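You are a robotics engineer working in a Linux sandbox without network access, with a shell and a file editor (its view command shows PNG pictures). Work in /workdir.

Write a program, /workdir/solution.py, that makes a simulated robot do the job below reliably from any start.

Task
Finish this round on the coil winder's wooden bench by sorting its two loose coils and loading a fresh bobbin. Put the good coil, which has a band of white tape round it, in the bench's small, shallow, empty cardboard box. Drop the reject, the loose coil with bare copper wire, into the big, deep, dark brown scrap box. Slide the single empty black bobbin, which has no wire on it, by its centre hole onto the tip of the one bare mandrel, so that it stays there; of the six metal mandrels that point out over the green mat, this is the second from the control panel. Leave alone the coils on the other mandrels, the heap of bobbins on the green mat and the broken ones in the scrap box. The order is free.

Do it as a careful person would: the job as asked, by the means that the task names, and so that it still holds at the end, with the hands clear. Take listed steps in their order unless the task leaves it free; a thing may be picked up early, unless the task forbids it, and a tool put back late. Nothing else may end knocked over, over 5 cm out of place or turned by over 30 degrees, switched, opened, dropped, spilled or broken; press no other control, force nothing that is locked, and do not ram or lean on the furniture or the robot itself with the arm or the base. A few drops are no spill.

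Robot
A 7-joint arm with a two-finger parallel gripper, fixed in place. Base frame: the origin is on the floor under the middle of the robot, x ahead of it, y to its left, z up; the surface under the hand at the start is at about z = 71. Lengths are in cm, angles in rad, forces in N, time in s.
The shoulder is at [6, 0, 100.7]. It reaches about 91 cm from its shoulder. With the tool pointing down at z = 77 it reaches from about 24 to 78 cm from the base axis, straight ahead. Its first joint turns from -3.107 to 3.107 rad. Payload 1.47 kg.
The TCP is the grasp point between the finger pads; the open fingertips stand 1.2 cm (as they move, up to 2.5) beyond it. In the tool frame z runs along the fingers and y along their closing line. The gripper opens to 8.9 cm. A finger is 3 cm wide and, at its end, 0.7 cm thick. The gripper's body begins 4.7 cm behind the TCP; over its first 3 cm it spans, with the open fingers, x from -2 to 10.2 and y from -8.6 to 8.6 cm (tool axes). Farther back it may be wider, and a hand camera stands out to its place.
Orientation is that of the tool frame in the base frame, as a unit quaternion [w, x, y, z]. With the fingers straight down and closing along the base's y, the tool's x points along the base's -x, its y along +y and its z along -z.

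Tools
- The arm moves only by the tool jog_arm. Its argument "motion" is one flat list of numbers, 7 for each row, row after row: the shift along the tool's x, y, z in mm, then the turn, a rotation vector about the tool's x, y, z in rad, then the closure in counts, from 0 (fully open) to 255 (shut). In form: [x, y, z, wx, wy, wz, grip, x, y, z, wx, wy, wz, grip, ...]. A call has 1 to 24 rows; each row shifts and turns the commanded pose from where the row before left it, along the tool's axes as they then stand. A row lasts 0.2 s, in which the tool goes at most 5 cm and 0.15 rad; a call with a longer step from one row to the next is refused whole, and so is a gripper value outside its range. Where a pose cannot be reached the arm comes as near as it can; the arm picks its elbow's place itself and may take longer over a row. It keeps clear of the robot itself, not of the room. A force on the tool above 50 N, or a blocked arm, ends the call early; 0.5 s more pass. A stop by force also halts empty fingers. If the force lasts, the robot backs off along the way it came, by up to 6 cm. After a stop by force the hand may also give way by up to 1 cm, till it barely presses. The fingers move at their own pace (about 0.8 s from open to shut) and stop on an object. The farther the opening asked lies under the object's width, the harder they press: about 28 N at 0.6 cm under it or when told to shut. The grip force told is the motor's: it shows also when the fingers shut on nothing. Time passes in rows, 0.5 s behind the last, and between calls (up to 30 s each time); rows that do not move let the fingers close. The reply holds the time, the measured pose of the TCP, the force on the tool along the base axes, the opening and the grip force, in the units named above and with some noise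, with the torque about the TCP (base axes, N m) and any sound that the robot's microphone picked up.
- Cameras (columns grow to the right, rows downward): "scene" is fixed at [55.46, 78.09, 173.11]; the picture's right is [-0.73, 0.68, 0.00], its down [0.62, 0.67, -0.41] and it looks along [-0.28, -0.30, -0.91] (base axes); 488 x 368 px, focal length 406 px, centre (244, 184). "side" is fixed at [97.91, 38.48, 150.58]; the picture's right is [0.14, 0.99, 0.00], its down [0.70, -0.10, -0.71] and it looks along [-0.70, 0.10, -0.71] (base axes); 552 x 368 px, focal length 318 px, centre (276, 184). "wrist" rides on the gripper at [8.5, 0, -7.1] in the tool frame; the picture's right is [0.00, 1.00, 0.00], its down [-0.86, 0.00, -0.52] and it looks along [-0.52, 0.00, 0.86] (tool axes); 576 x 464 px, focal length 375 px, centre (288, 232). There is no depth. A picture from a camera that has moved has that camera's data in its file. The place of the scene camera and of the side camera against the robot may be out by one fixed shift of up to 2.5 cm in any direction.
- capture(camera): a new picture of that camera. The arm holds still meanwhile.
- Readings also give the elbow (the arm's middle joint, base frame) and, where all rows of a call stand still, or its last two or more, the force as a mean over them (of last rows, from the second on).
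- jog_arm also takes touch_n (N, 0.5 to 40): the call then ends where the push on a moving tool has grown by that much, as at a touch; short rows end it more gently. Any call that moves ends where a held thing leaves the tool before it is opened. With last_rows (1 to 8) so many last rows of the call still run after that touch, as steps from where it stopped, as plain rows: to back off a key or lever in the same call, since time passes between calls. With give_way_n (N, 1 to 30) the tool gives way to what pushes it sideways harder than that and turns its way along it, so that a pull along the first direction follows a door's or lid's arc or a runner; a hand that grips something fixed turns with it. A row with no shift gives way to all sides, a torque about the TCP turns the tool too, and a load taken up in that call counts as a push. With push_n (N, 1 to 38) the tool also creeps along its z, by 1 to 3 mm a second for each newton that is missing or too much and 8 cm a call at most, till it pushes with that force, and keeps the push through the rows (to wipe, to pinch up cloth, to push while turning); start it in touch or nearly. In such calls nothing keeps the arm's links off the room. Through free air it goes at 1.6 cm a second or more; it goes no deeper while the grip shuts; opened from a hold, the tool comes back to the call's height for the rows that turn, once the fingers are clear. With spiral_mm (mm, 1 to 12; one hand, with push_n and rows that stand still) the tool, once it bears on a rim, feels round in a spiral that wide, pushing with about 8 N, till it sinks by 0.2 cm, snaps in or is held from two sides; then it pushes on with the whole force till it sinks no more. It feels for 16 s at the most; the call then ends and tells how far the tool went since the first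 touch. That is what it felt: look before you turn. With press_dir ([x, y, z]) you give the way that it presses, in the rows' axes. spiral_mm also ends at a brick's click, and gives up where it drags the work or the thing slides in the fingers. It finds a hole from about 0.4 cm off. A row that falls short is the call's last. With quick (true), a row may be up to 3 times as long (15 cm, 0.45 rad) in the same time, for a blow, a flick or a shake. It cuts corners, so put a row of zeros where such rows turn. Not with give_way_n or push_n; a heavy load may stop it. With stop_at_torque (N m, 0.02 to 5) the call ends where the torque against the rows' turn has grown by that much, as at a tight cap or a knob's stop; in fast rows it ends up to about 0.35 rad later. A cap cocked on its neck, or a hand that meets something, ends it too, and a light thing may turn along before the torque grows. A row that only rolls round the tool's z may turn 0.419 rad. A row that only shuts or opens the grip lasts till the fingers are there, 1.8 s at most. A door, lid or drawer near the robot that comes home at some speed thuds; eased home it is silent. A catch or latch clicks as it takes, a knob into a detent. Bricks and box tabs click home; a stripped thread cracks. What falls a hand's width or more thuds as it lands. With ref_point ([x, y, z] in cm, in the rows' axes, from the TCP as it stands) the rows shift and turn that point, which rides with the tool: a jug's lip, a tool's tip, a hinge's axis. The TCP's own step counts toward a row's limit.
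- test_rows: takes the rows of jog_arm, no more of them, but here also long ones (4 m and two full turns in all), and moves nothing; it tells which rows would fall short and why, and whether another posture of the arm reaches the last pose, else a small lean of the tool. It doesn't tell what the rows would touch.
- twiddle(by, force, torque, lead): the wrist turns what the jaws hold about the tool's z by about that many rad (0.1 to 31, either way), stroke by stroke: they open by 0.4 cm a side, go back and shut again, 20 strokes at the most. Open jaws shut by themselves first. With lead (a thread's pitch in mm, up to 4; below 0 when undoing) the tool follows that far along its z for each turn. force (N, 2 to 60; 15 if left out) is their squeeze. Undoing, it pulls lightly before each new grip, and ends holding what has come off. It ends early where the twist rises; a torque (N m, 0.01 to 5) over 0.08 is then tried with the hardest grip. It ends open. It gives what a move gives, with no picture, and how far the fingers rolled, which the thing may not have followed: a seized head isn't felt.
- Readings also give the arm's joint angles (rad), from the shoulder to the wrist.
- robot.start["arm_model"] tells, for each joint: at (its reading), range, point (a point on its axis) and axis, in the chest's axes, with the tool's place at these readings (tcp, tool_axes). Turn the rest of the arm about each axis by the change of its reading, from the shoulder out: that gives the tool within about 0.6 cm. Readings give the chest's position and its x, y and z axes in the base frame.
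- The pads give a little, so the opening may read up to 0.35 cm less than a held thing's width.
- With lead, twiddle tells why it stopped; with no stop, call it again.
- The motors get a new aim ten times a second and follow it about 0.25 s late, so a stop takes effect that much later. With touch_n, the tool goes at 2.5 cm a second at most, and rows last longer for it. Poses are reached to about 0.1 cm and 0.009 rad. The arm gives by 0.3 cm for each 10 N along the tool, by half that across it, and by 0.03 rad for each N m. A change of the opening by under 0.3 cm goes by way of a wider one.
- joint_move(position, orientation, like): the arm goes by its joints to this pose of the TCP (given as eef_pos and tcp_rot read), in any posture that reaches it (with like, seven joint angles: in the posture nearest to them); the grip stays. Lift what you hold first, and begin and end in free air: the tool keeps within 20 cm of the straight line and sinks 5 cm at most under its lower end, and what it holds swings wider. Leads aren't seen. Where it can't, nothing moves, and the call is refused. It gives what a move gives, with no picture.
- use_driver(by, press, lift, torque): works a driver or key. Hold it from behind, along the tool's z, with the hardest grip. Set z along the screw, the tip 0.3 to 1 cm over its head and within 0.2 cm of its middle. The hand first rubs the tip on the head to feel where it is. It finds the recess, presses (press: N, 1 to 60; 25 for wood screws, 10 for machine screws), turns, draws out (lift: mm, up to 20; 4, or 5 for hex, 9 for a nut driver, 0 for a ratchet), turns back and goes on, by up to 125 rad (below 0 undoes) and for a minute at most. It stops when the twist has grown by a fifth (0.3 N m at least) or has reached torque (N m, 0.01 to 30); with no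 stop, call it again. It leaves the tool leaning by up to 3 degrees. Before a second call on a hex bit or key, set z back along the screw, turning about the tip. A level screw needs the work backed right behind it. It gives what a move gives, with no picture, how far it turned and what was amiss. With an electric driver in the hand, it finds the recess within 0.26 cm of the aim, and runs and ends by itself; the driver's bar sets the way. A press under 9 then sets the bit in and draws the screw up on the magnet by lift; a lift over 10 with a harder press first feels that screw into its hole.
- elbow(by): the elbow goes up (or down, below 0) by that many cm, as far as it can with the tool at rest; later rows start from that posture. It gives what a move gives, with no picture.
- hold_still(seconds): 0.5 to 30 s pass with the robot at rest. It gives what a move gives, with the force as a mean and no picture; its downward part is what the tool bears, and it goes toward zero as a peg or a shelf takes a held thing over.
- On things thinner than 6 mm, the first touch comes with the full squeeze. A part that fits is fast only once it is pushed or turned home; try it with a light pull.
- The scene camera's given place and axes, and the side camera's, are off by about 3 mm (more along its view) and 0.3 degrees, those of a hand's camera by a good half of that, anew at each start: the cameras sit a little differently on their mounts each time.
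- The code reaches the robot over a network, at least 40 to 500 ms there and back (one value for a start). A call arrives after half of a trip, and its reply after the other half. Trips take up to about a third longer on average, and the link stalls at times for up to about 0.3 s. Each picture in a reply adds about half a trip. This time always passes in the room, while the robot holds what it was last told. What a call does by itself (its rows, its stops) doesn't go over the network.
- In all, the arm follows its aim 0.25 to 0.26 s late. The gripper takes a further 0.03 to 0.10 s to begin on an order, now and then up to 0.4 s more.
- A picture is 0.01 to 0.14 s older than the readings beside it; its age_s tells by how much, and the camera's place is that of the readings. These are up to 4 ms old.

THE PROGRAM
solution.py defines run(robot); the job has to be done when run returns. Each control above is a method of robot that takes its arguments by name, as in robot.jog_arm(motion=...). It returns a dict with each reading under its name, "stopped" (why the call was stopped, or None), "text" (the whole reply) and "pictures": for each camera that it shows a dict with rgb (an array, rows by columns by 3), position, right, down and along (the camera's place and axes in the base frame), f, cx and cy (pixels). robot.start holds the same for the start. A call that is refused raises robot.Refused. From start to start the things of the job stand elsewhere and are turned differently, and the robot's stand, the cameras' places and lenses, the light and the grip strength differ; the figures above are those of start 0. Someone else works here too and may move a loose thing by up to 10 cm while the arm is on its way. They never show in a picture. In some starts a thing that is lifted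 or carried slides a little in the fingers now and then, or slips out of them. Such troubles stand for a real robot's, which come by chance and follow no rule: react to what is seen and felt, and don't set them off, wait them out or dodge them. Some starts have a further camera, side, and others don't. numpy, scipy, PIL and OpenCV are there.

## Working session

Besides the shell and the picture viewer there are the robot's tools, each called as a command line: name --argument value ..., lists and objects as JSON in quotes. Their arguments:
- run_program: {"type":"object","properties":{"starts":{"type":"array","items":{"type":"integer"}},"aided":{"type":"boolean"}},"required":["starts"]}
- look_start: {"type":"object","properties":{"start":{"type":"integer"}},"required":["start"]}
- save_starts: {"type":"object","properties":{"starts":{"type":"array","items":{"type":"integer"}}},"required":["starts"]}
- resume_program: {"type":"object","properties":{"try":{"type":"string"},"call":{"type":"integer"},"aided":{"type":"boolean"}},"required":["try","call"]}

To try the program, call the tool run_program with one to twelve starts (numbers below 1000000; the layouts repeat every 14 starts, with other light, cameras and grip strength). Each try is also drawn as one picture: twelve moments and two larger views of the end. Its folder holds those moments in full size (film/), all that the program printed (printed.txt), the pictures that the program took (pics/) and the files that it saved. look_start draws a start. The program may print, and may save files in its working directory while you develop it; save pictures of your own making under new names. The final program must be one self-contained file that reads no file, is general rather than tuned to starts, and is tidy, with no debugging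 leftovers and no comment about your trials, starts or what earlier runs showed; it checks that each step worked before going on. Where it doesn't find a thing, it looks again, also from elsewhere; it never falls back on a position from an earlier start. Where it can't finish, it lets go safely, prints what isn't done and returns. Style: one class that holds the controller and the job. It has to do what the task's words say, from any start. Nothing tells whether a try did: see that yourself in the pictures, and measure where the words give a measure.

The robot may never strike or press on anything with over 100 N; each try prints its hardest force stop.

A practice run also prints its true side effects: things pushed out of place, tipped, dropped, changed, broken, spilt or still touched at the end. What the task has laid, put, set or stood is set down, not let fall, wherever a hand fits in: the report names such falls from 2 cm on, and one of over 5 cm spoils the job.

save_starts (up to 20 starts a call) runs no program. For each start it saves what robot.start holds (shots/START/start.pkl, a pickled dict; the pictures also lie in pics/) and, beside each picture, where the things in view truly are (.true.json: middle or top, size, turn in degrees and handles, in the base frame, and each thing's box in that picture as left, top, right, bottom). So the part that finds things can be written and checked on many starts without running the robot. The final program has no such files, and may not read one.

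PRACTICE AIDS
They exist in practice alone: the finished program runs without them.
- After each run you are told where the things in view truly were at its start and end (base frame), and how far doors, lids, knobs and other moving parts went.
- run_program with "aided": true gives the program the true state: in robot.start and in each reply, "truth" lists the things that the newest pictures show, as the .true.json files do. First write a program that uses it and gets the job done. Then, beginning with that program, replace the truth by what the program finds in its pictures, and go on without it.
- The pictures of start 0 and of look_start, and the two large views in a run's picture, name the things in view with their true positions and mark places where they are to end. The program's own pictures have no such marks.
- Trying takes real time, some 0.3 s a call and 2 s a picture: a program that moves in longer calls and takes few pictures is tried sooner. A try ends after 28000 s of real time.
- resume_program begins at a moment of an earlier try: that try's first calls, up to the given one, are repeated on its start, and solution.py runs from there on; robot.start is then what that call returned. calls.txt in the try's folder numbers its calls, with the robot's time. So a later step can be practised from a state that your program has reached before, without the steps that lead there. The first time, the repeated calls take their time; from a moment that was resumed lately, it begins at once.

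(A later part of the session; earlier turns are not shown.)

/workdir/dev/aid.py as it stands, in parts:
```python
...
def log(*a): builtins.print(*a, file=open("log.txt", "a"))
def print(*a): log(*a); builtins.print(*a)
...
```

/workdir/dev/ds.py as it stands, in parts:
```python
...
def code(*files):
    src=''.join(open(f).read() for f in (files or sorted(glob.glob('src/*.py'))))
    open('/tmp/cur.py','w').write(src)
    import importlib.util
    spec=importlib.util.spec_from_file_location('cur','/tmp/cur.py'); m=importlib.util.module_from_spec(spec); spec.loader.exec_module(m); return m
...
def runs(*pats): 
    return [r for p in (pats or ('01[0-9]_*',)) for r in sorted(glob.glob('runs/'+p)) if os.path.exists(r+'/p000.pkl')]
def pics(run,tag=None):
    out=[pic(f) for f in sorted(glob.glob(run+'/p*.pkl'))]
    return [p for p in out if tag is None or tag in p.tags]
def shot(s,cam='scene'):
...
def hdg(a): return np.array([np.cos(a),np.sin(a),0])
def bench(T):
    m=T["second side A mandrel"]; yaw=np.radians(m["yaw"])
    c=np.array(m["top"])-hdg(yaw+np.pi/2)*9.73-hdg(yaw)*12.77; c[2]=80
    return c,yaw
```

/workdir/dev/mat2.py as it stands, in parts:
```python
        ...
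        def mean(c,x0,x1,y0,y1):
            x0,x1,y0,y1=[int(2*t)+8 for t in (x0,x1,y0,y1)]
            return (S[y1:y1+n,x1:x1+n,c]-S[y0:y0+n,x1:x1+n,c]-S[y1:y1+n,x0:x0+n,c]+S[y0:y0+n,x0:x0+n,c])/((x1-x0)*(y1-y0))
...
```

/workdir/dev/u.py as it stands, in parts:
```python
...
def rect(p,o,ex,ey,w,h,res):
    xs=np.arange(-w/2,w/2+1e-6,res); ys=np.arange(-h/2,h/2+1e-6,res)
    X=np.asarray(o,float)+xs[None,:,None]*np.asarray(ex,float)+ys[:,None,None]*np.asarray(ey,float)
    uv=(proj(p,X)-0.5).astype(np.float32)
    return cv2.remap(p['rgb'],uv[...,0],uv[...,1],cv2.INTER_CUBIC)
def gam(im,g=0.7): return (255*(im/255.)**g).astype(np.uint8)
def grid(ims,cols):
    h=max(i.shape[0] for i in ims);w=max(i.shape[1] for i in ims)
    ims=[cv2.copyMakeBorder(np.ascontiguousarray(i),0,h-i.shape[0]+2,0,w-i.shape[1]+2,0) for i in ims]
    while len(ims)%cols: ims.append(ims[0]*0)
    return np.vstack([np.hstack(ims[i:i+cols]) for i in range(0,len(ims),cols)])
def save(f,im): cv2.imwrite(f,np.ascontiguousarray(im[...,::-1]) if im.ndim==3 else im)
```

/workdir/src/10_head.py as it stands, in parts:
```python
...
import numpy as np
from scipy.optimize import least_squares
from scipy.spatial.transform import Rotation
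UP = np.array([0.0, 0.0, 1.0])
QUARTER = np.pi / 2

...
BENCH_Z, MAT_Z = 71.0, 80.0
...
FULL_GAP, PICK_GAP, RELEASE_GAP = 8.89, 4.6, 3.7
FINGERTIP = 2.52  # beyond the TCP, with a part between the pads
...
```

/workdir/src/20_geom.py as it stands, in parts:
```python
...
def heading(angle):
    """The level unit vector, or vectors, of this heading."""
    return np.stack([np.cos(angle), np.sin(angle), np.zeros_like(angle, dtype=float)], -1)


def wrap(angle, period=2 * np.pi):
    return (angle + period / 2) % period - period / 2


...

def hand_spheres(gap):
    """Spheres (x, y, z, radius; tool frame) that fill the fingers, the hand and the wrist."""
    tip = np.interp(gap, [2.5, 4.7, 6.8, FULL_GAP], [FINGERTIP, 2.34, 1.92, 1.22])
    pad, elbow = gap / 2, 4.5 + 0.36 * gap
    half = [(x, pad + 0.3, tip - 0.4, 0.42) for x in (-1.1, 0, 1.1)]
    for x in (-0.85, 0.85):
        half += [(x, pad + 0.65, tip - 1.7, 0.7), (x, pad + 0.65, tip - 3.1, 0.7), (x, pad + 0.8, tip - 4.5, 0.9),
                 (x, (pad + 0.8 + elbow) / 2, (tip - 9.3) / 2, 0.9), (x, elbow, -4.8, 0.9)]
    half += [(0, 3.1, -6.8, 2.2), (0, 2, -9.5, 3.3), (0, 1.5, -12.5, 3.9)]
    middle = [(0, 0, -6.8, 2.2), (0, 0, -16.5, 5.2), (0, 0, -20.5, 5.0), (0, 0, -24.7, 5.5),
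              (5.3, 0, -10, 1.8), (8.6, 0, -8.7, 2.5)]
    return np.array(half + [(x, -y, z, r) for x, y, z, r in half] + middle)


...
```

View /tmp/a.png

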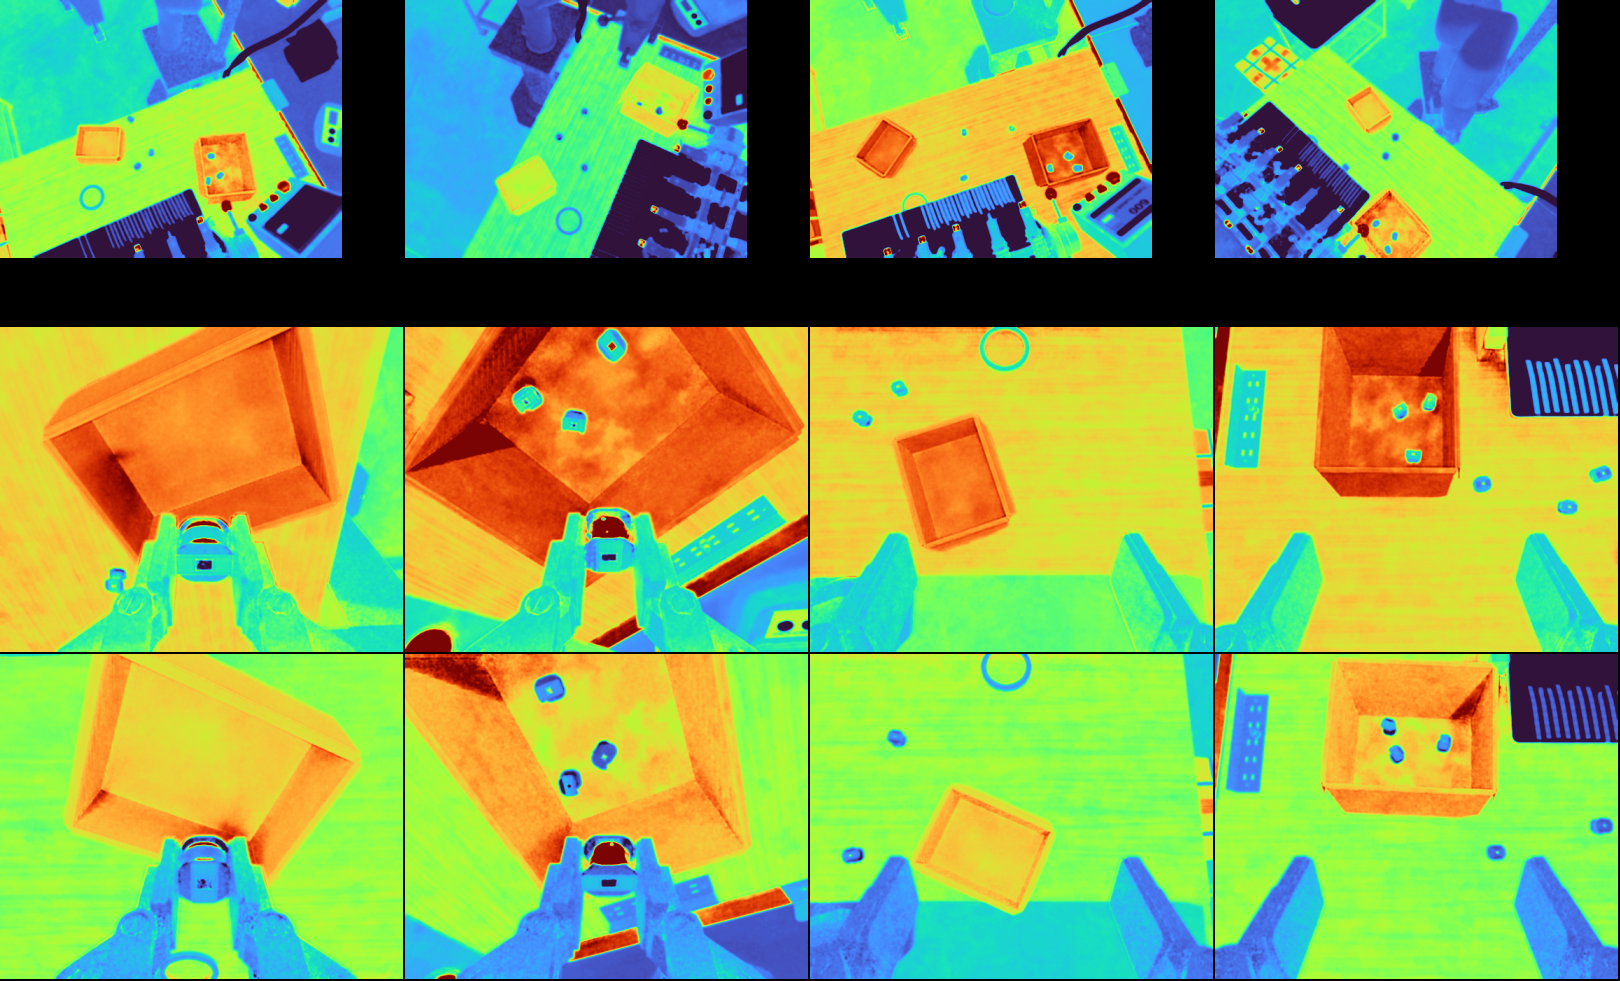

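```bash
cd /workdir && python3 - <<'EOF'
import sys; sys.path.insert(0,'dev')
from ds import *
L=[]
for r in runs('014_start113','016_start206'):
    L+=[p.rgb for p in pics(r) if p.tags[0] in('measure_mandrel','held_bobbin','depth_on')]
save('/tmp/a.png',grid(L[:3]+L[3:6]+L[9:12],3))
S={}
for s in list(range(14))+list(range(300,320)):
    T=shot(s).T
    for k,t in T.items(): S.setdefault(k,set()).add(tuple(t['size']))
print(S)
for s in (6,300,314):
    T=shot(s).T; c,y=bench(T); print(s,[ (np.array(T[k]['centre'])-c)@np.array([hdg(y),hdg(y+np.pi/2)]).T for k in ('taped coil','empty packing box','brown scrap box')])
EOF
```

```text
Traceback (most recent call last):
  File "<stdin>", line 10, in <module>
KeyError: 'size'
```

View /tmp/a.png

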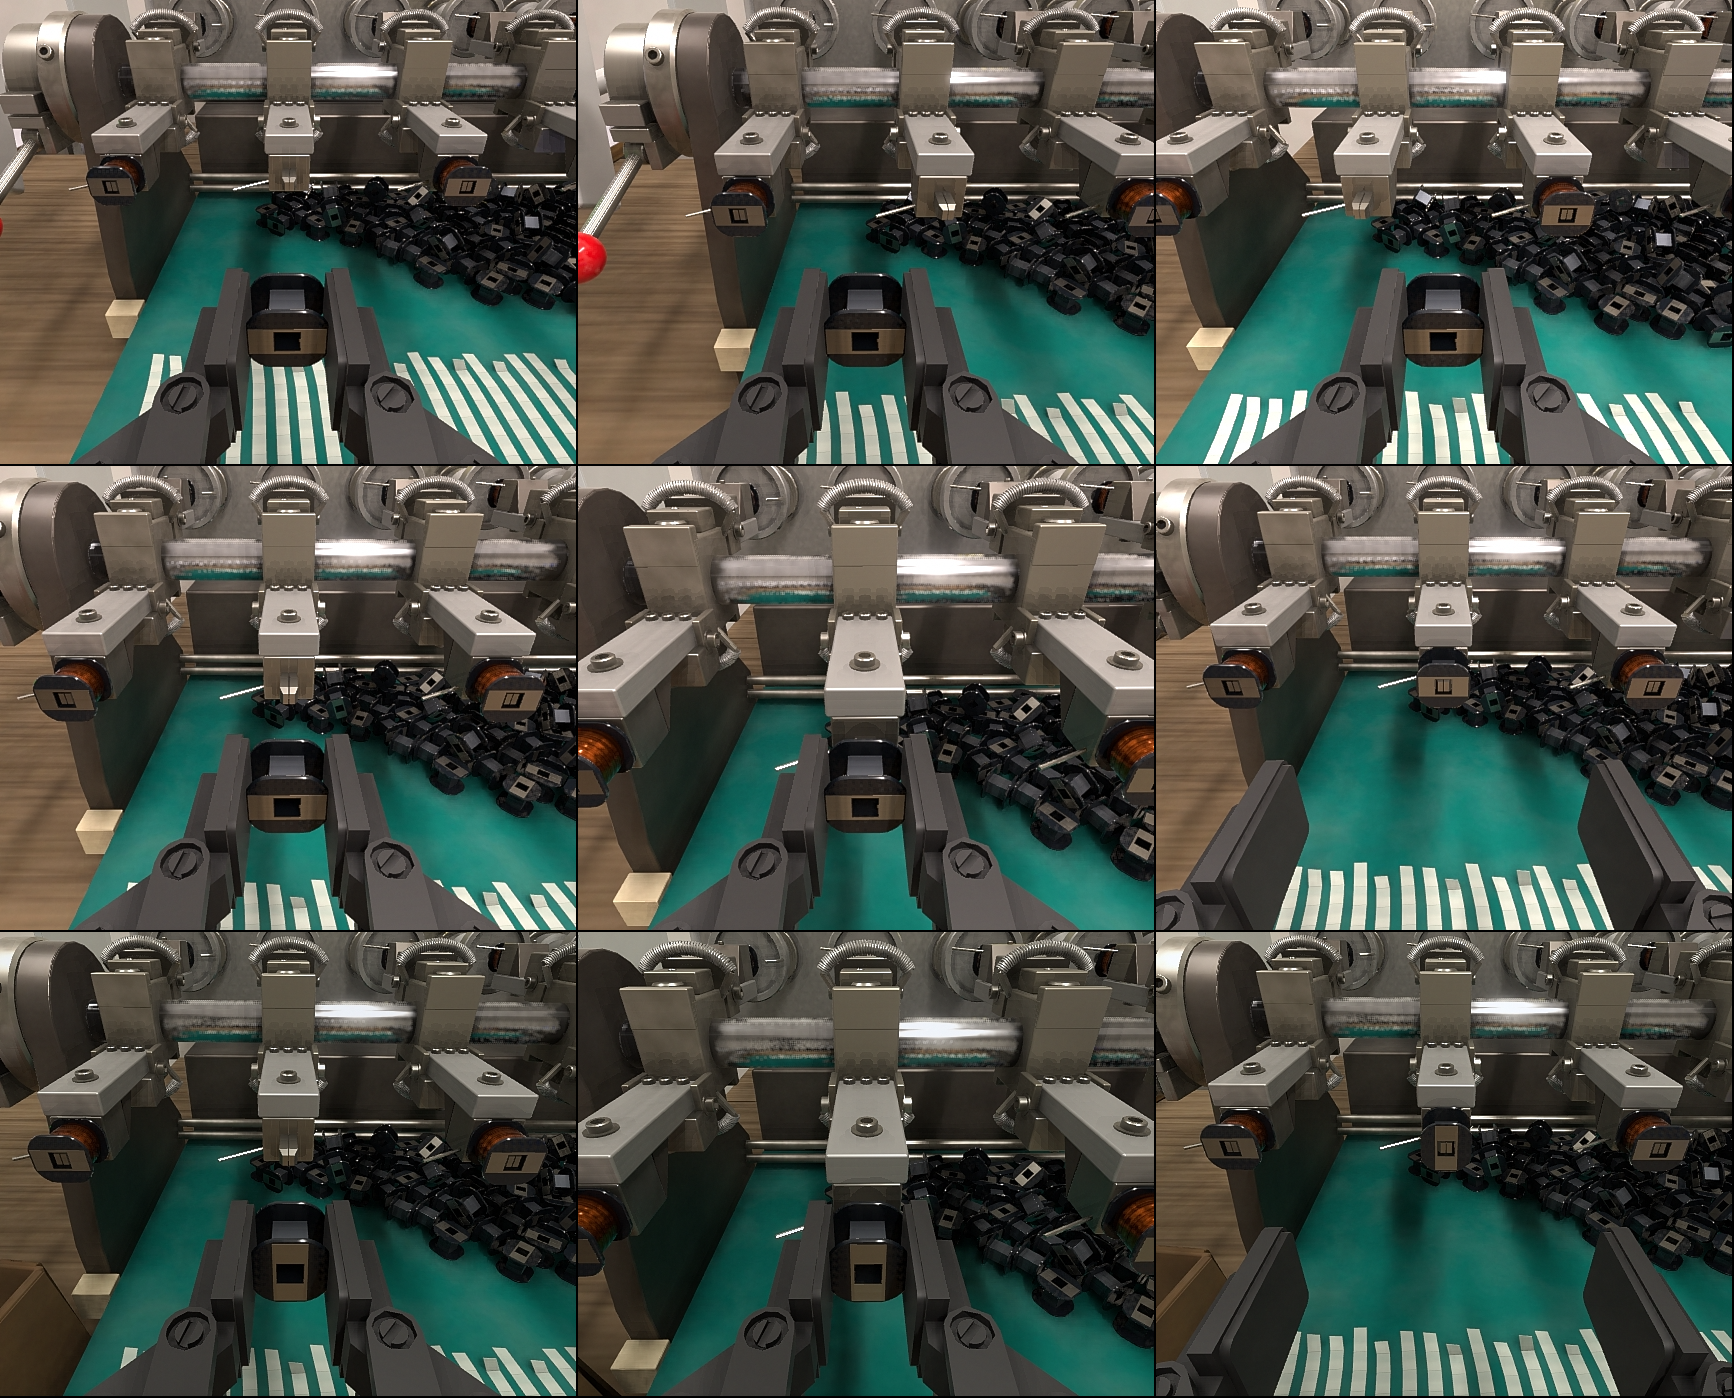

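```bash
cd /workdir && python3 - <<'EOF'
import sys; sys.path.insert(0,'dev')
from ds import *
S={}
for s in list(range(14))+list(range(300,320)):
    T=shot(s).T
    for k,t in T.items(): S.setdefault(k,set()).add(tuple(t.get('size',())))
for k in S: print(k,S[k])
for s in (6,300,314):
    T=shot(s).T; c,y=bench(T); print(s,[ (np.array(T[k]['centre'])-c)@np.array([hdg(y),hdg(y+np.pi/2)]).T for k in ('taped coil','empty packing box','brown scrap box')])
from u import rect
L=[]
for r in runs('014_start10[25]','016_start235'):
  for k,z in(('empty packing box',78),('brown scrap box',85)):
    for p in pics(r,'look_down')[:3:2]:
        t=p.T.get(k)
        if t is None: continue
        c=np.array([*t['centre'][:2],z]); a=np.radians(t['yaw'])
        if np.linalg.norm((c-p.position)[:2])>22: continue
        L.append(gam(rect(vars(p),c,hdg(a),-hdg(a+np.pi/2),32,32,0.07)))
save('/tmp/a.png',grid(L,3))
EOF
```

```text
taped coil {(2.6, 2.4, 1.9)}
empty packing box {(19.3, 16.2, 7.0)}
loosely wound reject coil {(2.6, 2.4, 1.9)}
brown scrap box {(21.1, 26.6, 14.0)}
empty bobbin {(2.6, 2.4, 1.9)}
second side A mandrel {(0.8, 1.9)}
wound coil {(2.6, 2.4, 1.9)}
turret clamp lever {()}
emergency stop knob {()}
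tape strip {(0.8, 1.3, 0.0), (0.8, 1.2, 0.0)}
yellow reset button {()}
red stop button {()}
tape strip length {()}
broken bobbin {(2.6, 2.4, 1.9)}
green start button {()}
6 [array([ 15.77, -16.87]), array([ 26.57, -31.07]), array([-15.03,  -2.77])]
300 [array([ 15.77, -16.87]), array([ 26.57, -31.07]), array([-15.03,  -2.77])]
314 [array([ 15.77, -16.87]), array([ 26.57, -31.07]), array([-15.03,  -2.77])]
```

View /tmp/a.png

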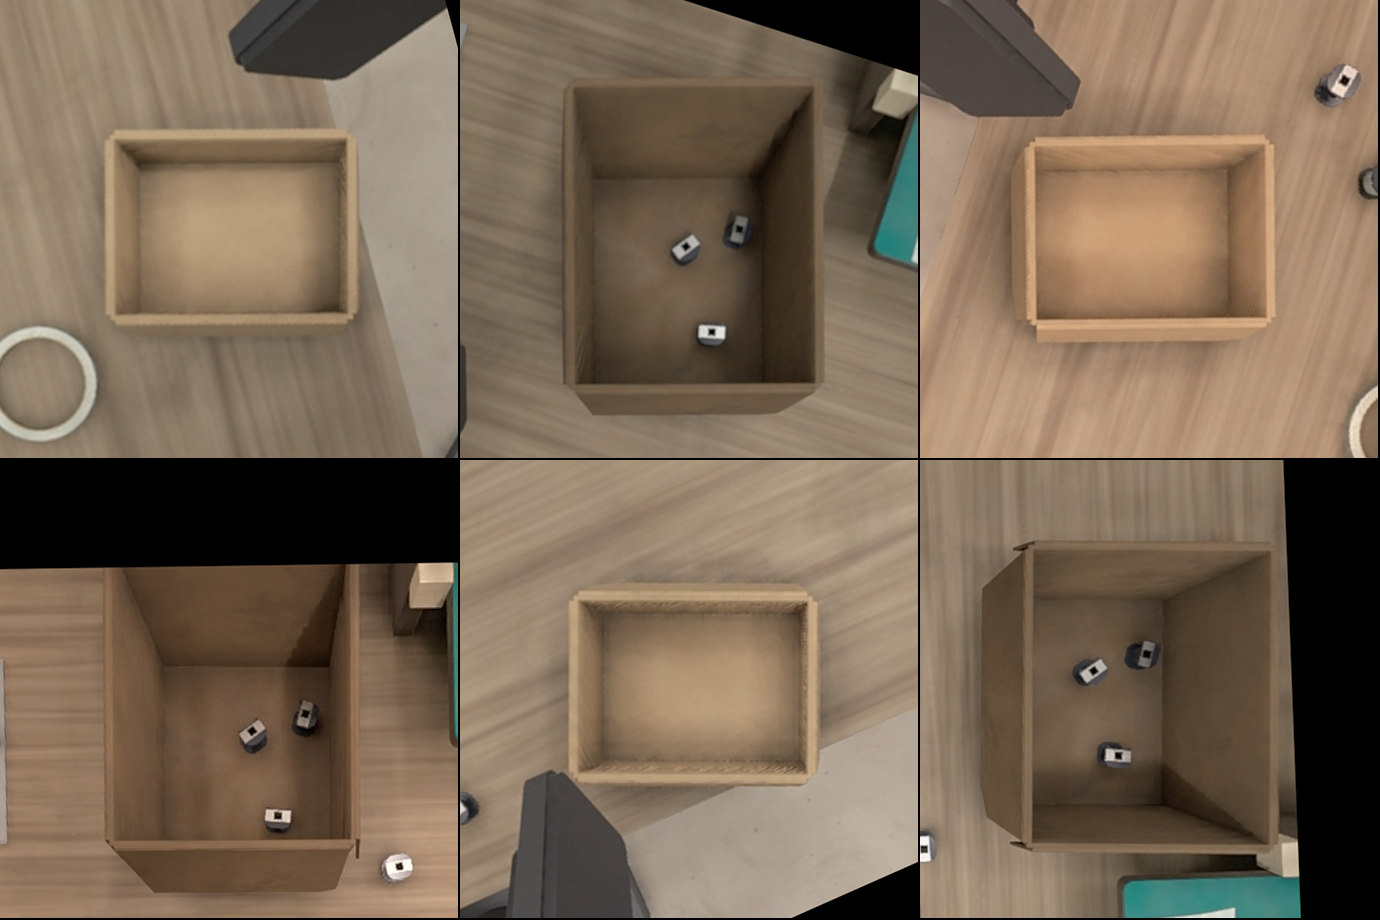

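```bash
cd /workdir && cat > src/40_vision.py <<'EOF'
# ---------------------------------------------------------------- pictures

def project(picture, points):
    """The column and row of each point."""
    offset = points - picture.position
    scale = picture.f / np.maximum(offset @ picture.along, 0.5)
    return np.stack([picture.cx + scale * (offset @ picture.right), picture.cy + scale * (offset @ picture.down)], -1) - 0.5


def sample(picture, image, points, outside=0.0):
    """The image's values at a grid of points."""
    return cv2.remap(image, project(picture, points).astype(np.float32), None, cv2.INTER_LINEAR, borderValue=outside)


def level_grid(origin, yaw, xs, ys):
    return origin + xs[None, :, None] * heading(yaw) + ys[:, None, None] * heading(yaw + QUARTER)


def ramp(values, low, high):
    return np.clip((values - low) / (high - low), 0, 1)


def prepared(shown, pose=None, gap=None):
    """A camera's picture with the tints that shade does not change, and a mask of what the hand leaves free."""
    picture = SimpleNamespace(**shown)
    red, green, blue = np.log(cv2.GaussianBlur(picture.rgb.astype(np.float32), (0, 0), 0.7) + 3).transpose(2, 0, 1)
    picture.warmth, picture.greenness, picture.light = red - blue, green - red, green
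    picture.pose, picture.free = pose, np.ones(green.shape, np.float32)
    if pose is not None:
        for *centre, radius in hand_spheres(gap):
            if centre[2] > -5:
                ball = pose[0] + (centre + (radius + 0.15) * BALL) @ pose[1].T
                picture.free[painted(picture, [(1, ball)]) > 0] = 0
    return picture


def painted(picture, faces):
    """A map of labels, with the outline of each face (label, points) painted over the ones before."""
    labels = np.zeros(picture.free.shape, np.uint8)
    for label, points in faces:
        cv2.fillConvexPoly(labels, cv2.convexHull(np.int32(16 * project(picture, points))), label, shift=4)
    return labels


def window(picture, images, zoom, points=None):
    """The picture, cut to the points' extent and resized, with these images as its channels."""
    low, high = np.zeros(2), np.array(picture.free.shape[::-1])
    if points is not None:
        pixels = project(picture, points)
        low, high = np.clip(pixels.min(0), low, high - 4), np.clip(pixels.max(0), low + 4, high)
    (left, top), (right, bottom) = np.int32(low), np.int32(np.maximum(high, low + 4))
    cuts = [cv2.resize(image[top:bottom, left:right], None, fx=zoom, fy=zoom,
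                       interpolation=cv2.INTER_LINEAR if zoom > 1 else cv2.INTER_AREA) for image in [picture.free, *images]]
    view = SimpleNamespace(**vars(picture))
    view.f, view.cx, view.cy = zoom * picture.f, zoom * (picture.cx - left), zoom * (picture.cy - top)
    view.free, view.channels = cuts[0], cuts[1:]
    return view


def best_fit(score, guesses, steps):
    """The numbers with the highest score, climbed to from the best of the guesses, and that score."""
    best = np.array(max(guesses, key=score), float)
    for scale in (1, 0.4):
        simplex = best + scale * np.vstack([np.zeros(len(best)), np.diag(steps)])
        fit = minimize(lambda numbers: -score(numbers), best, method="Nelder-Mead",
                       options=dict(initial_simplex=simplex, xatol=0.05 * min(steps), fatol=np.inf))
        best = fit.x
    return best, -fit.fun


# ---------------------------------------------------------------- the mat

def mat_cover(picture):
    """Where the picture shows the mat, and where the pale tape strips on it."""
    green = ramp(picture.greenness, 0.25, 0.55) * picture.free
    width = int(5 * picture.f / (picture.position[2] - MAT_Z)) | 1
    cover = cv2.morphologyEx(green, cv2.MORPH_CLOSE, cv2.getStructuringElement(cv2.MORPH_ELLIPSE, (width, width)))
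    return green, cover
EOF
sed -i 's/^from scipy.optimize import least_squares/from scipy.optimize import least_squares, minimize/' src/10_head.py
sed -i 's/^QUARTER = np.pi \/ 2/QUARTER = np.pi \/ 2\nBALL = np.array([way \/ np.linalg.norm(way) for way in product((-1, 0, 1), repeat=3) if any(way)])/' src/10_head.py
python3 - <<'EOF'
import sys; sys.path.insert(0,'dev')
from ds import *
m=code()
L=[]
for s in (300,313,318,305):
    p=m.prepared(vars(shot(s))); c,y=bench(p.T)
    g=m.level_grid(c,y,np.arange(-10,50,.12),np.arange(20,-10,-.12))
    L.append(m.sample(p,p.rgb,g)); L.append(cv2.applyColorMap(np.uint8(255*m.ramp(m.sample(p,p.greenness,g),-.5,2)),cv2.COLORMAP_TURBO)[...,::-1])
for r in runs('014_start10[25]','016_start235'):
    q=pics(r,'look_down')[:3]; q=min(q,key=lambda p:abs((p.position-p.corner)@hdg(p.yaw)+14)); p=m.prepared(vars(q),q.pose,q.gap); c,y=q.corner,q.yaw
    g=m.level_grid(c,y,np.arange(-10,50,.12),np.arange(20,-10,-.12))
    L.append(m.sample(p,p.rgb,g)); L.append(cv2.applyColorMap(np.uint8(255*m.ramp(m.sample(p,p.greenness,g),-.5,2)),cv2.COLORMAP_TURBO)[...,::-1])
for q in [pics('runs/016_start235')[i] for i in (0,6)]:
    p=m.prepared(vars(q),q.pose,q.gap); L.append(np.uint8(gam(p.rgb)*(1-(1-p.free[...,None])*[0,.6,.6]))[214:,38:538])
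save('/tmp/a.png',grid(L,4))
EOF
```

```text
(no output)
```

View /tmp/a.png

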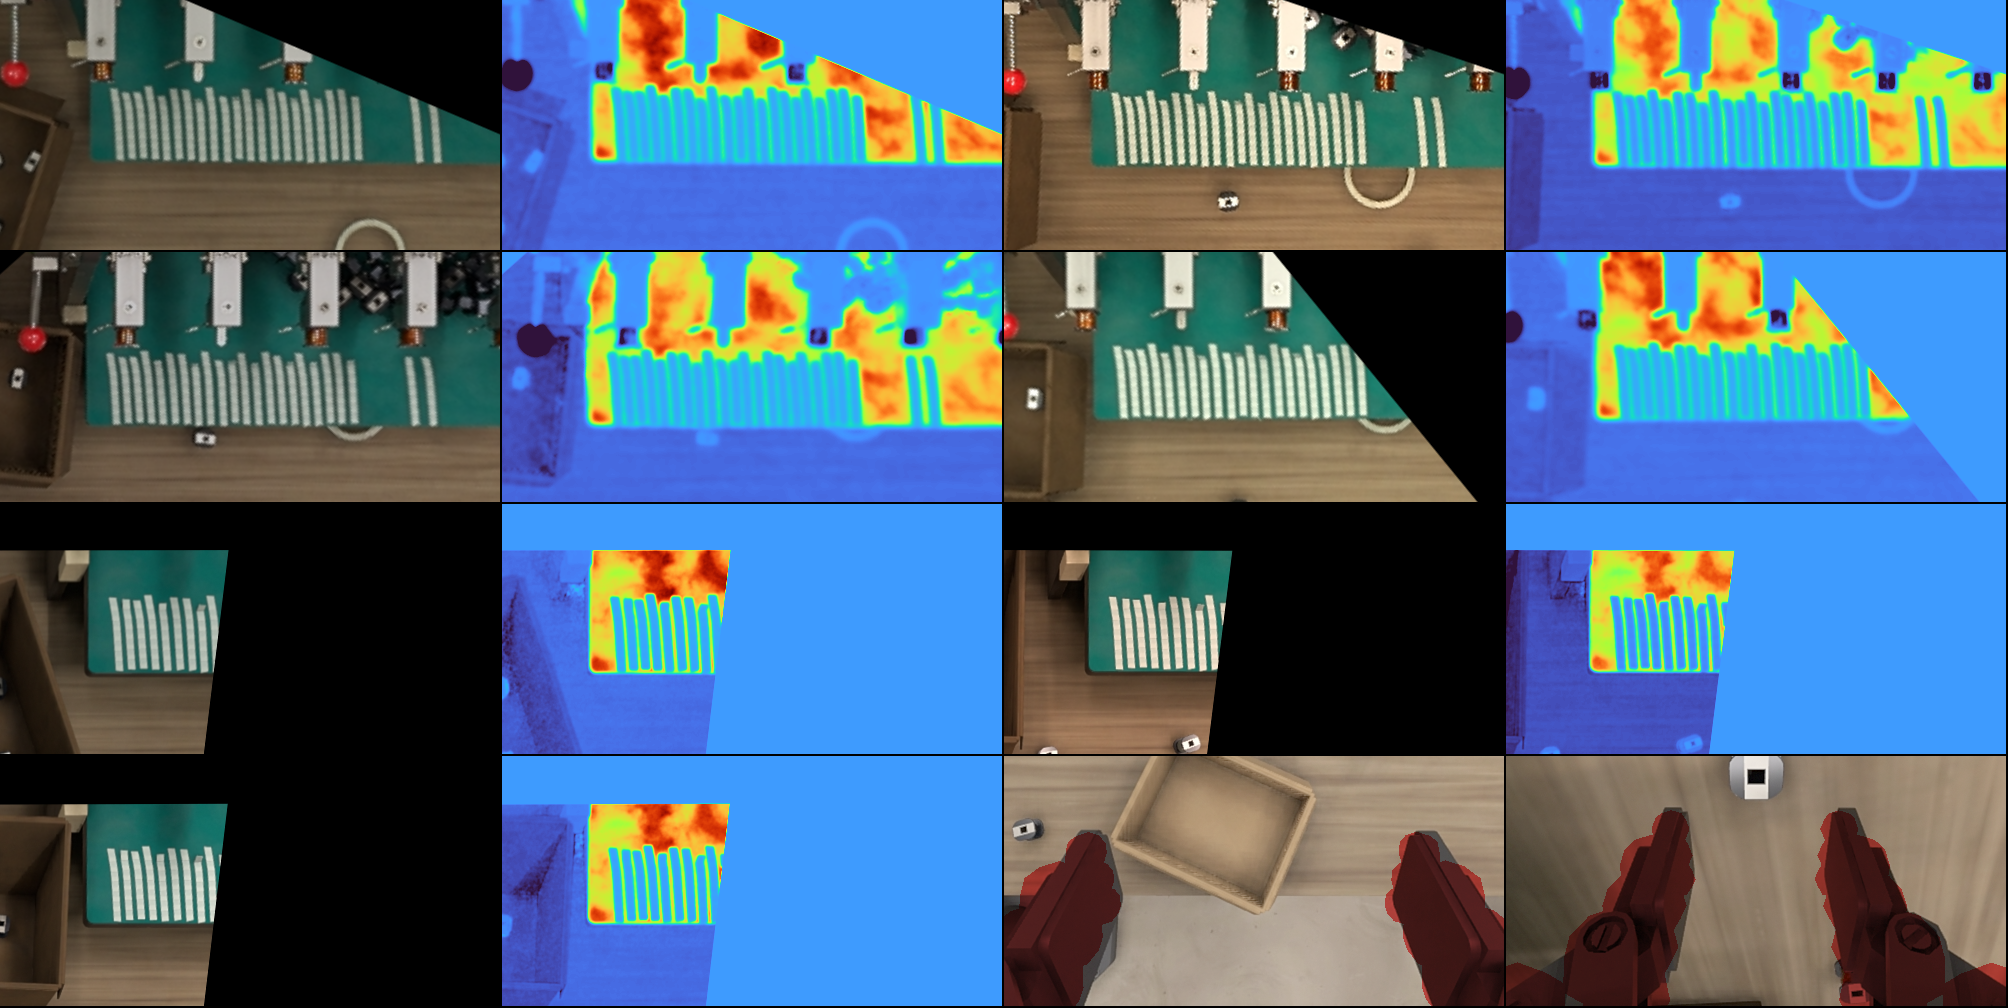

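```bash
cd /workdir && python3 - <<'EOF'
s=open('src/40_vision.py').read()
a=s.index("def prepared"); b=s.index("def painted")
s=s[:a]+'''def prepared(shown, pose=None, gap=None):
    """A camera's picture with the tints that shade does not change, and a mask of what the hand leaves free."""
    picture = SimpleNamespace(**shown)
    red, green, blue = np.log(cv2.GaussianBlur(picture.rgb.astype(np.float32), (0, 0), 0.7) + 3).transpose(2, 0, 1)
    picture.warmth, picture.greenness, picture.light = red - blue, green - red, green
    picture.pose, picture.free = pose, np.ones(green.shape, np.float32)
    if pose is not None:
        picture.free -= painted(picture, placed(finger_faces(gap), pose))
    return picture


def cuboid(xs, ys, zs):
    return np.array(list(product(xs, ys, zs)), float)


def placed(faces, pose):
    return [(label, pose[0] + points @ pose[1].T) for label, points in faces]


def finger_faces(gap):
    """Outlines in the tool frame that cover the fingers and their links."""
    tip, pad = finger_length(gap), gap / 2
    pieces = [np.vstack([cuboid((-1.65, 1.65), (pad - 0.15, pad + 0.8), [tip + 0.15]),
                         cuboid((-1.65, 1.65), (pad - 0.15, pad + 1.5), (tip - 1.5, tip - 5.2))]),
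              np.vstack([cuboid((-1.9, 1.9), (pad + 0.1, pad + 1.9), (tip - 3.6, tip - 5.2)),
                         cuboid((-1.9, 1.9), (pad, 5.6 + 0.36 * gap), [-5])])]
    return [(1, piece * [1, side, 1]) for piece in pieces for side in (1, -1)]


'''+s[b:]
a=s.index("def mat_cover")
s=s[:a]+'''def mat_pattern(step):
    """A grid round the mat's front corner, and the greenness there: wood, pale tape strips, bare mat."""
    xs, ys = np.arange(-4, 36, step) + step / 2, np.arange(-4, 7, step) + step / 2
    on_mat = (xs > 0) & (ys[:, None] > 0)
    return xs, ys, np.where(on_mat, np.where((2.8 < xs) & (xs < 28.2), 0.25, 0.6), -0.2).astype(np.float32)


def fit_mat(pictures, corner, yaw):
    """The mat's corner and yaw, refined from a guess, and how well they match (1 at the best)."""
    xs, ys, pattern = mat_pattern(0.2)
    images = [np.dstack([np.clip(picture.greenness, -0.3, 0.6), picture.free]) for picture in pictures]

    def match(numbers):
        grid = level_grid(np.r_[numbers[:2], MAT_Z], numbers[2] / 20, xs, ys)
        seen = np.array([sample(picture, image, grid) for picture, image in zip(pictures, images)])
        free = seen[..., 1] > 0.99
        if free.sum() < 0.3 * pattern.size:
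            return 0
        return np.corrcoef(seen[..., 0][free], np.broadcast_to(pattern, free.shape)[free])[0, 1]

    guesses = [np.r_[corner[:2] + shift, 20 * yaw] for shift in product(np.arange(-3, 3.1, 1.5), repeat=2)]
    numbers, quality = best_fit(match, guesses, (0.6, 0.6, 0.4))
    return np.r_[numbers[:2], MAT_Z], numbers[2] / 20, quality


def find_mat(picture):
    """The same from one picture, with no guess."""
    xs, ys, pattern = mat_pattern(0.5)
    image, span, found = np.clip(picture.greenness, -0.3, 0.6), np.arange(-110, 110, 0.5), []
    for yaw in np.radians(np.arange(0, 360, 3)):
        grid = level_grid(MAT_Z * UP, yaw, span, span[np.abs(span - 65) < 40])
        _, match, _, (column, row) = cv2.minMaxLoc(cv2.matchTemplate(sample(picture, image, grid), pattern, cv2.TM_CCOEFF))
        found.append((match, yaw, grid[row, column] - xs[0] * heading(yaw) - ys[0] * heading(yaw + QUARTER)))
    _, yaw, corner = max(found, key=lambda option: option[0])
    return fit_mat([picture], corner, yaw)
'''
open('src/40_vision.py','w').write(s)
s=open('src/20_geom.py').read()
s=s.replace('''def hand_spheres(gap):
    """Spheres (x, y, z, radius; tool frame) that fill the fingers, the hand and the wrist."""
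    tip = np.interp(gap, [2.5, 4.7, 6.8, FULL_GAP], [FINGERTIP, 2.34, 1.92, 1.22])
    pad, elbow = gap / 2, 4.5 + 0.36 * gap
''','''def finger_length(gap):
    """How far the fingertips stand beyond the TCP."""
    return np.interp(gap, [2.5, 4.7, 6.8, FULL_GAP], [FINGERTIP, 2.34, 1.92, 1.22])


def hand_spheres(gap):
    """Spheres (x, y, z, radius; tool frame) that fill the fingers, the hand and the wrist."""
    tip, pad, elbow = finger_length(gap), gap / 2, 4.5 + 0.36 * gap
''')
open('src/20_geom.py','w').write(s)
s=open('src/10_head.py').read()
s=''.join(l for l in s.splitlines(True) if not l.startswith('BALL'))
open('src/10_head.py','w').write(s)
EOF
cat >> dev/ds.py <<'EOF'
def prep(m,q): 
    d=dict(vars(q)); pose,gap=d.pop('pose'),d.get('gap'); return m.prepared(d,pose,gap)
EOF
cat > dev/t_mat.py <<'EOF'
import sys; sys.path.insert(0,'dev')
from ds import *
m=code()
def err(r,c,y): return '%s %5.1f q%.2f'%((r[0]-c)@np.array([hdg(y),hdg(y+np.pi/2)]).T,np.degrees(m.wrap(r[1]-y)),r[2])
if 's' in sys.argv[1]:
  for s in list(range(14))+list(range(300,320)):
    out=[]
    for cam in ('scene','side'):
        q=shot(s,cam)
        if q is None: continue
        p=prep(m,q); c,y=bench(p.T); t=time.time(); out.append(err(m.find_mat(p),c,y))
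    print(s,*out,'%.1fs'%(time.time()-t))
if 'w' in sys.argv[1]:
  for r in runs():
    P=[prep(m,q) for q in pics(r,'look_down')[:3]]; c,y=P[0].corner,P[0].yaw
    t=time.time(); print(r,err(m.fit_mat(P,c+[1.7,-1.9,0],y+.015),c,y),'%.1fs'%(time.time()-t))
EOF
python3 dev/t_mat.py sw
```

```text
0 [ 0.09 -0.03]   0.2 q0.88 [21.67 -1.27]   0.4 q0.79 0.7s
1 [20.15 -0.2 ]   0.2 q0.79 [2.46 0.91]   0.3 q0.78 0.7s
2 [19.93 -1.15]   0.4 q0.78 [22.48 -0.14]   0.4 q0.70 0.7s
3 [21.01 -0.99]   0.5 q0.79 [ 1.87 -0.44]   0.1 q0.90 0.7s
4 [14.01 -0.61]   0.5 q0.81 [21.53 -2.09]   0.5 q0.81 0.8s
5 [ 0.88 -0.11]   0.1 q0.87 [22.01 -1.29]   0.3 q0.78 0.8s
6 [ 0.21 -1.32]   0.4 q0.89 [ 62.15 -19.17] -93.0 q0.82 0.7s
7 [19.18 -0.28]   0.3 q0.78 [14.88 -1.59]   0.5 q0.80 0.8s
8 [ 0.89 -0.01]  -0.0 q0.88 [22.54  0.38]   0.2 q0.80 0.7s
9 [20.14 -0.82]   0.3 q0.79 [20.54 -1.83]   0.2 q0.78 0.7s
10 [20.61 -0.49]   0.7 q0.80 [ 1.77 -1.04]   0.2 q0.90 0.7s
11 [21.09  0.03]   0.9 q0.77 [ 1.32 -0.32]   0.5 q0.89 0.7s
12 [19.89 -0.54]   0.1 q0.81 [16.31 -1.  ]   0.4 q0.79 0.8s
13 [ 0.65 -0.97]  -0.0 q0.89 [-26.76  10.98] -20.9 q0.60 0.7s
300 [0.66 0.51]  -0.2 q0.89 [18.61 -1.04]   0.5 q0.79 0.7s
301 [19.95 -0.78]   0.2 q0.79 [18.21 -0.9 ]   0.4 q0.80 0.8s
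302 [19.99 -0.  ]   0.5 q0.80 [16.24  0.25]   0.2 q0.79 0.7s
303 [ 0.82 -0.65]  -0.1 q0.86 [21.79 -3.03]   0.7 q0.78 0.7s
304 [ 0.89 -0.56]   0.2 q0.88 [17.14 -1.96]   0.3 q0.80 0.8s
305 [ 0.41 47.88] -88.8 q0.78 [-14.32  -0.44]   2.4 q0.63 0.8s
306 [19.93 -0.94]   0.3 q0.78 [12.24 -0.35]   0.6 q0.77 0.8s
307 [ 0.84 -0.18]   0.2 q0.89 [1.92 0.25]   0.3 q0.86 0.8s
308 [19.46  0.46]   0.5 q0.80 [21.73 -2.05]   0.5 q0.78 0.7s
309 [0.76 0.64]   0.1 q0.88 [21.2  -0.28]   0.7 q0.76 0.7s
310 [19.94 -0.02]   0.4 q0.79 [1.07 0.59]   0.0 q0.79 0.7s
311 [ 0.88 -0.17]  -0.1 q0.88 [ 61.76 -76.06] -41.3 q0.78 0.7s
312 [ 0.43 -0.07]   0.1 q0.89 [15.6  -0.09]   0.5 q0.81 0.7s
313 [20.32 -0.18]   0.2 q0.79 [19.54 -1.26]   0.8 q0.77 0.7s
314 [21.56 -1.7 ]   0.4 q0.80 [-27.07   9.38] -16.4 q0.56 0.8s
315 [21.71 -0.74]   0.6 q0.77 [21.06 -1.58]   0.6 q0.80 0.8s
316 [16.96 -0.32]   0.6 q0.77 [19.22 -1.48]   0.6 q0.79 0.7s
317 [21.99 -1.33]   0.2 q0.79 [20.03  0.16]   0.3 q0.75 0.7s
318 [20.01 -1.17]   0.5 q0.78 [18.48 -0.23]   0.9 q0.78 0.7s
319 [14.83  0.24]   0.4 q0.79 [0.79 0.24]   0.4 q0.87 0.7s
runs/010_start0 [-0.05 -0.13]  -0.1 q0.87 0.3s
runs/011_start10 [ 0.41 -0.02]   0.1 q0.85 0.3s
runs/011_start2 [ 0.06 -0.55]   0.1 q0.86 0.3s
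runs/011_start3 [ 0.12 -0.35]  -0.1 q0.87 0.2s
runs/011_start7 [ 0.07 -0.45]  -0.1 q0.84 0.3s
runs/012_start10 [ 0.4  -0.01]   0.1 q0.86 0.3s
runs/012_start7 [ 0.1  -0.46]   0.1 q0.84 0.2s
runs/014_start102 [ 0.42 -0.35]   0.1 q0.87 0.2s
runs/014_start105 [ 0.08 -0.25]  -0.0 q0.85 0.3s
runs/014_start108 [ 0.3  -0.24]   0.1 q0.86 0.3s
runs/014_start111 [-0.03 -0.29]  -0.2 q0.86 0.3s
runs/014_start113 [-0.14 -0.53]  -0.0 q0.85 0.3s
runs/014_start120 [-0.01 -0.34]   0.3 q0.87 0.3s
runs/016_start206 [ 0.01 -0.21]  -0.0 q0.86 0.3s
runs/016_start218 [0.42 0.13]   0.1 q0.85 0.3s
runs/016_start229 [ 0.06 -0.27]  -0.0 q0.86 0.3s
runs/016_start235 [ 0.24 -0.23]  -0.1 q0.86 0.3s
runs/016_start249 [ 0.14 -0.25]   0.1 q0.86 0.2s
runs/016_start264 [ 0.25 -0.34]  -0.1 q0.86 0.3s
```

```bash
cd /workdir && python3 - <<'EOF'
s=open('src/40_vision.py').read()
a=s.index("def mat_pattern")
s=s[:a]+'''def mat_pattern(step):
    """A grid round the mat's front corner, with the greenness and the light of wood, tape strips and mat."""
    xs, ys = np.arange(-4, 34, step) + step / 2, np.arange(-4, 7, step) + step / 2
    regions = ((xs > 0) & (ys[:, None] > 0)) * np.where((2.7 < xs) & (xs < 28.1), 1, 2)
    return xs, ys, np.float32([(-0.2, 0), (0.2, 0.3), (0.6, 0)])[regions]


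def mat_image(picture):
    light = cv2.blur(picture.light, (5, 5))
    return np.dstack([np.clip(picture.greenness, -0.2, 0.6), 0.5 * np.clip(light - np.median(light), -0.2, 0.8)])


def fit_mat(pictures, corner, yaw):
    """The mat's corner and yaw, refined from a guess, and how well they match (1 at the best)."""
    xs, ys, pattern = mat_pattern(0.2)
    images = [np.dstack([mat_image(picture), picture.free]) for picture in pictures]

    def match(numbers):
        grid = level_grid(np.r_[numbers[:2], MAT_Z], numbers[2] / 20, xs, ys)
        seen = np.array([sample(picture, image, grid) for picture, image in zip(pictures, images)])
        free = seen[..., 2] > 0.99
        if free.sum() < 0.4 * free[0].size:
            return 0
        return likeness(seen[free][:, :2], pattern[free.nonzero()[1:]])

    guesses = [np.r_[corner[:2] + shift, 20 * yaw] for shift in product(np.arange(-3, 3.1, 1.5), repeat=2)]
    numbers, quality = best_fit(match, guesses, (0.6, 0.6, 0.4))
    return np.r_[numbers[:2], MAT_Z], numbers[2] / 20, quality


def find_mat(picture):
    """The same from one picture, with no guess."""
    xs, ys, pattern = mat_pattern(0.5)
    image, found = mat_image(picture), []
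    for yaw in np.radians(np.arange(0, 360, 3)):
        grid = level_grid(MAT_Z * UP, yaw, np.arange(-70, 90, 0.5), np.arange(30, 100, 0.5))
        matches = cv2.matchTemplate(sample(picture, image, grid), pattern, cv2.TM_CCOEFF_NORMED)
        _, match, _, (column, row) = cv2.minMaxLoc(matches)
        found.append((match, yaw, grid[row, column] - xs[0] * heading(yaw) - ys[0] * heading(yaw + QUARTER)))
    _, yaw, corner = max(found, key=lambda option: option[0])
    return fit_mat([picture], corner, yaw)
'''
s=s.replace('''def best_fit''','''def likeness(values, pattern):
    """The correlation of two lists of vectors."""
    values, pattern = values - values.mean(0), pattern - pattern.mean(0)
    return np.sum(values * pattern) / (np.linalg.norm(values) * np.linalg.norm(pattern) + 1e-6)


def best_fit''')
open('src/40_vision.py','w').write(s)
EOF
python3 dev/t_mat.py sw
```

```text
0 [0.23 0.05]   0.2 q0.84 [ 2.02 -1.16]   0.1 q0.86 1.2s
1 [0.54 0.06]  -0.2 q0.85 [2.46 0.95]   0.2 q0.78 1.2s
2 [ 0.2  -0.91]  -0.1 q0.84 [-0.3   0.28]  -0.5 q0.80 1.2s
3 [ 0.05 -0.85]   0.1 q0.85 [ 1.95 -0.35]  -0.1 q0.86 1.2s
4 [ 0.05 -0.45]   0.1 q0.87 [ 1.93 -1.92]  -0.0 q0.86 1.2s
5 [ 0.96 -0.02]   0.0 q0.84 [ 1.13 -0.9 ]  -0.3 q0.83 1.2s
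6 [ 0.36 -1.22]   0.4 q0.85 [0.03 0.14]  -0.0 q0.75 1.1s
7 [-0.41 -0.09]  -0.1 q0.84 [ 1.09 -1.42]   0.0 q0.86 1.1s
8 [0.99 0.08]  -0.1 q0.84 [3.01 0.32]   0.3 q0.87 1.1s
9 [ 0.43 -0.57]  -0.1 q0.85 [ 0.83 -1.46]  -0.4 q0.84 1.4s
10 [-0.56 -0.36]   0.2 q0.83 [ 1.89 -0.96]   0.1 q0.86 1.3s
11 [-0.06  0.19]   0.2 q0.83 [ 1.45 -0.22]   0.5 q0.86 1.5s
12 [ 0.11 -0.3 ]  -0.2 q0.84 [ 2.45 -0.86]   0.1 q0.86 1.5s
13 [ 0.77 -0.89]  -0.1 q0.84 [ 0.72 -0.11]   0.4 q0.83 1.3s
300 [0.77 0.6 ]  -0.4 q0.85 [-1.24 -0.81]  -0.1 q0.84 1.2s
301 [ 0.3  -0.52]  -0.3 q0.83 [-1.84 -0.63]  -0.2 q0.83 1.8s
302 [0.35 0.11]   0.1 q0.84 [2.51 0.16]   0.3 q0.86 1.3s
303 [ 0.92 -0.59]  -0.2 q0.81 [ 1.02 -2.89]   0.3 q0.82 1.3s
304 [ 1.03 -0.43]   0.0 q0.83 [ 1.96 -1.81]  -0.0 q0.84 1.2s
305 [ 0.78 -0.2 ]   0.3 q0.85 [29.72 -5.06] -32.2 q0.25 1.1s
306 [ 0.18 -0.69]  -0.1 q0.85 [-2.35 -0.18]   0.1 q0.79 1.2s
307 [ 0.95 -0.09]   0.1 q0.85 [2.01 0.3 ]   0.3 q0.84 1.1s
308 [-0.31  0.6 ]   0.2 q0.83 [ 0.87 -1.85]   0.0 q0.83 1.2s
309 [0.88 0.74]   0.0 q0.84 [-0.93  0.08]  -0.2 q0.79 1.5s
310 [-0.02  0.27]  -0.1 q0.84 [1.18 0.66]  -0.1 q0.74 1.8s
311 [ 0.98 -0.09]  -0.2 q0.85 [-46.35 -19.73]  45.2 q0.11 1.6s
312 [0.55 0.03]   0.1 q0.85 [ 1.51 -0.13]   0.5 q0.86 1.7s
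313 [0.57 0.02]  -0.1 q0.82 [-1.25 -1.  ]   0.0 q0.81 1.7s
314 [ 0.56 -1.56]   0.1 q0.84 [1.41 0.41]   0.4 q0.82 1.5s
315 [ 0.8  -0.48]   0.1 q0.83 [ 1.28 -1.47]   0.1 q0.84 1.2s
316 [ 0.22 -0.14]   0.1 q0.85 [-0.66 -1.26]   0.0 q0.83 1.2s
317 [ 1.12 -1.16]  -0.1 q0.85 [-1.07  0.27]   0.2 q0.81 1.2s
318 [ 0.2  -0.89]  -0.3 q0.83 [-0.08  0.06]   0.0 q0.84 1.2s
319 [-0.43  0.43]  -0.2 q0.84 [0.89 0.28]   0.5 q0.84 1.3s
runs/010_start0 [-0.07 -0.08]  -0.1 q0.84 0.7s
runs/011_start10 [0.39 0.03]   0.0 q0.83 0.5s
runs/011_start2 [ 0.04 -0.49]  -0.1 q0.83 0.5s
runs/011_start3 [ 0.11 -0.31]  -0.0 q0.84 0.5s
runs/011_start7 [ 0.07 -0.35]  -0.3 q0.82 0.5s
runs/012_start10 [0.39 0.04]   0.0 q0.83 0.5s
runs/012_start7 [ 0.09 -0.41]   0.0 q0.82 0.5s
runs/014_start102 [ 0.41 -0.27]  -0.1 q0.84 0.5s
runs/014_start105 [ 0.15 -0.21]   0.1 q0.81 0.5s
runs/014_start108 [ 0.31 -0.15]  -0.1 q0.84 0.6s
runs/014_start111 [ 0.14 -0.25]  -0.2 q0.83 0.5s
runs/014_start113 [ 0.04 -0.4 ]  -0.1 q0.82 0.8s
runs/014_start120 [-0.07 -0.25]   0.1 q0.84 0.5s
runs/016_start206 [ 0.   -0.13]  -0.0 q0.83 0.6s
runs/016_start218 [0.4  0.18]   0.0 q0.83 0.4s
runs/016_start229 [ 0.03 -0.23]  -0.1 q0.83 0.5s
runs/016_start235 [ 0.24 -0.17]  -0.2 q0.83 0.5s
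runs/016_start249 [ 0.12 -0.22]  -0.0 q0.84 0.4s
runs/016_start264 [ 0.26 -0.34]  -0.1 q0.83 0.4s
```

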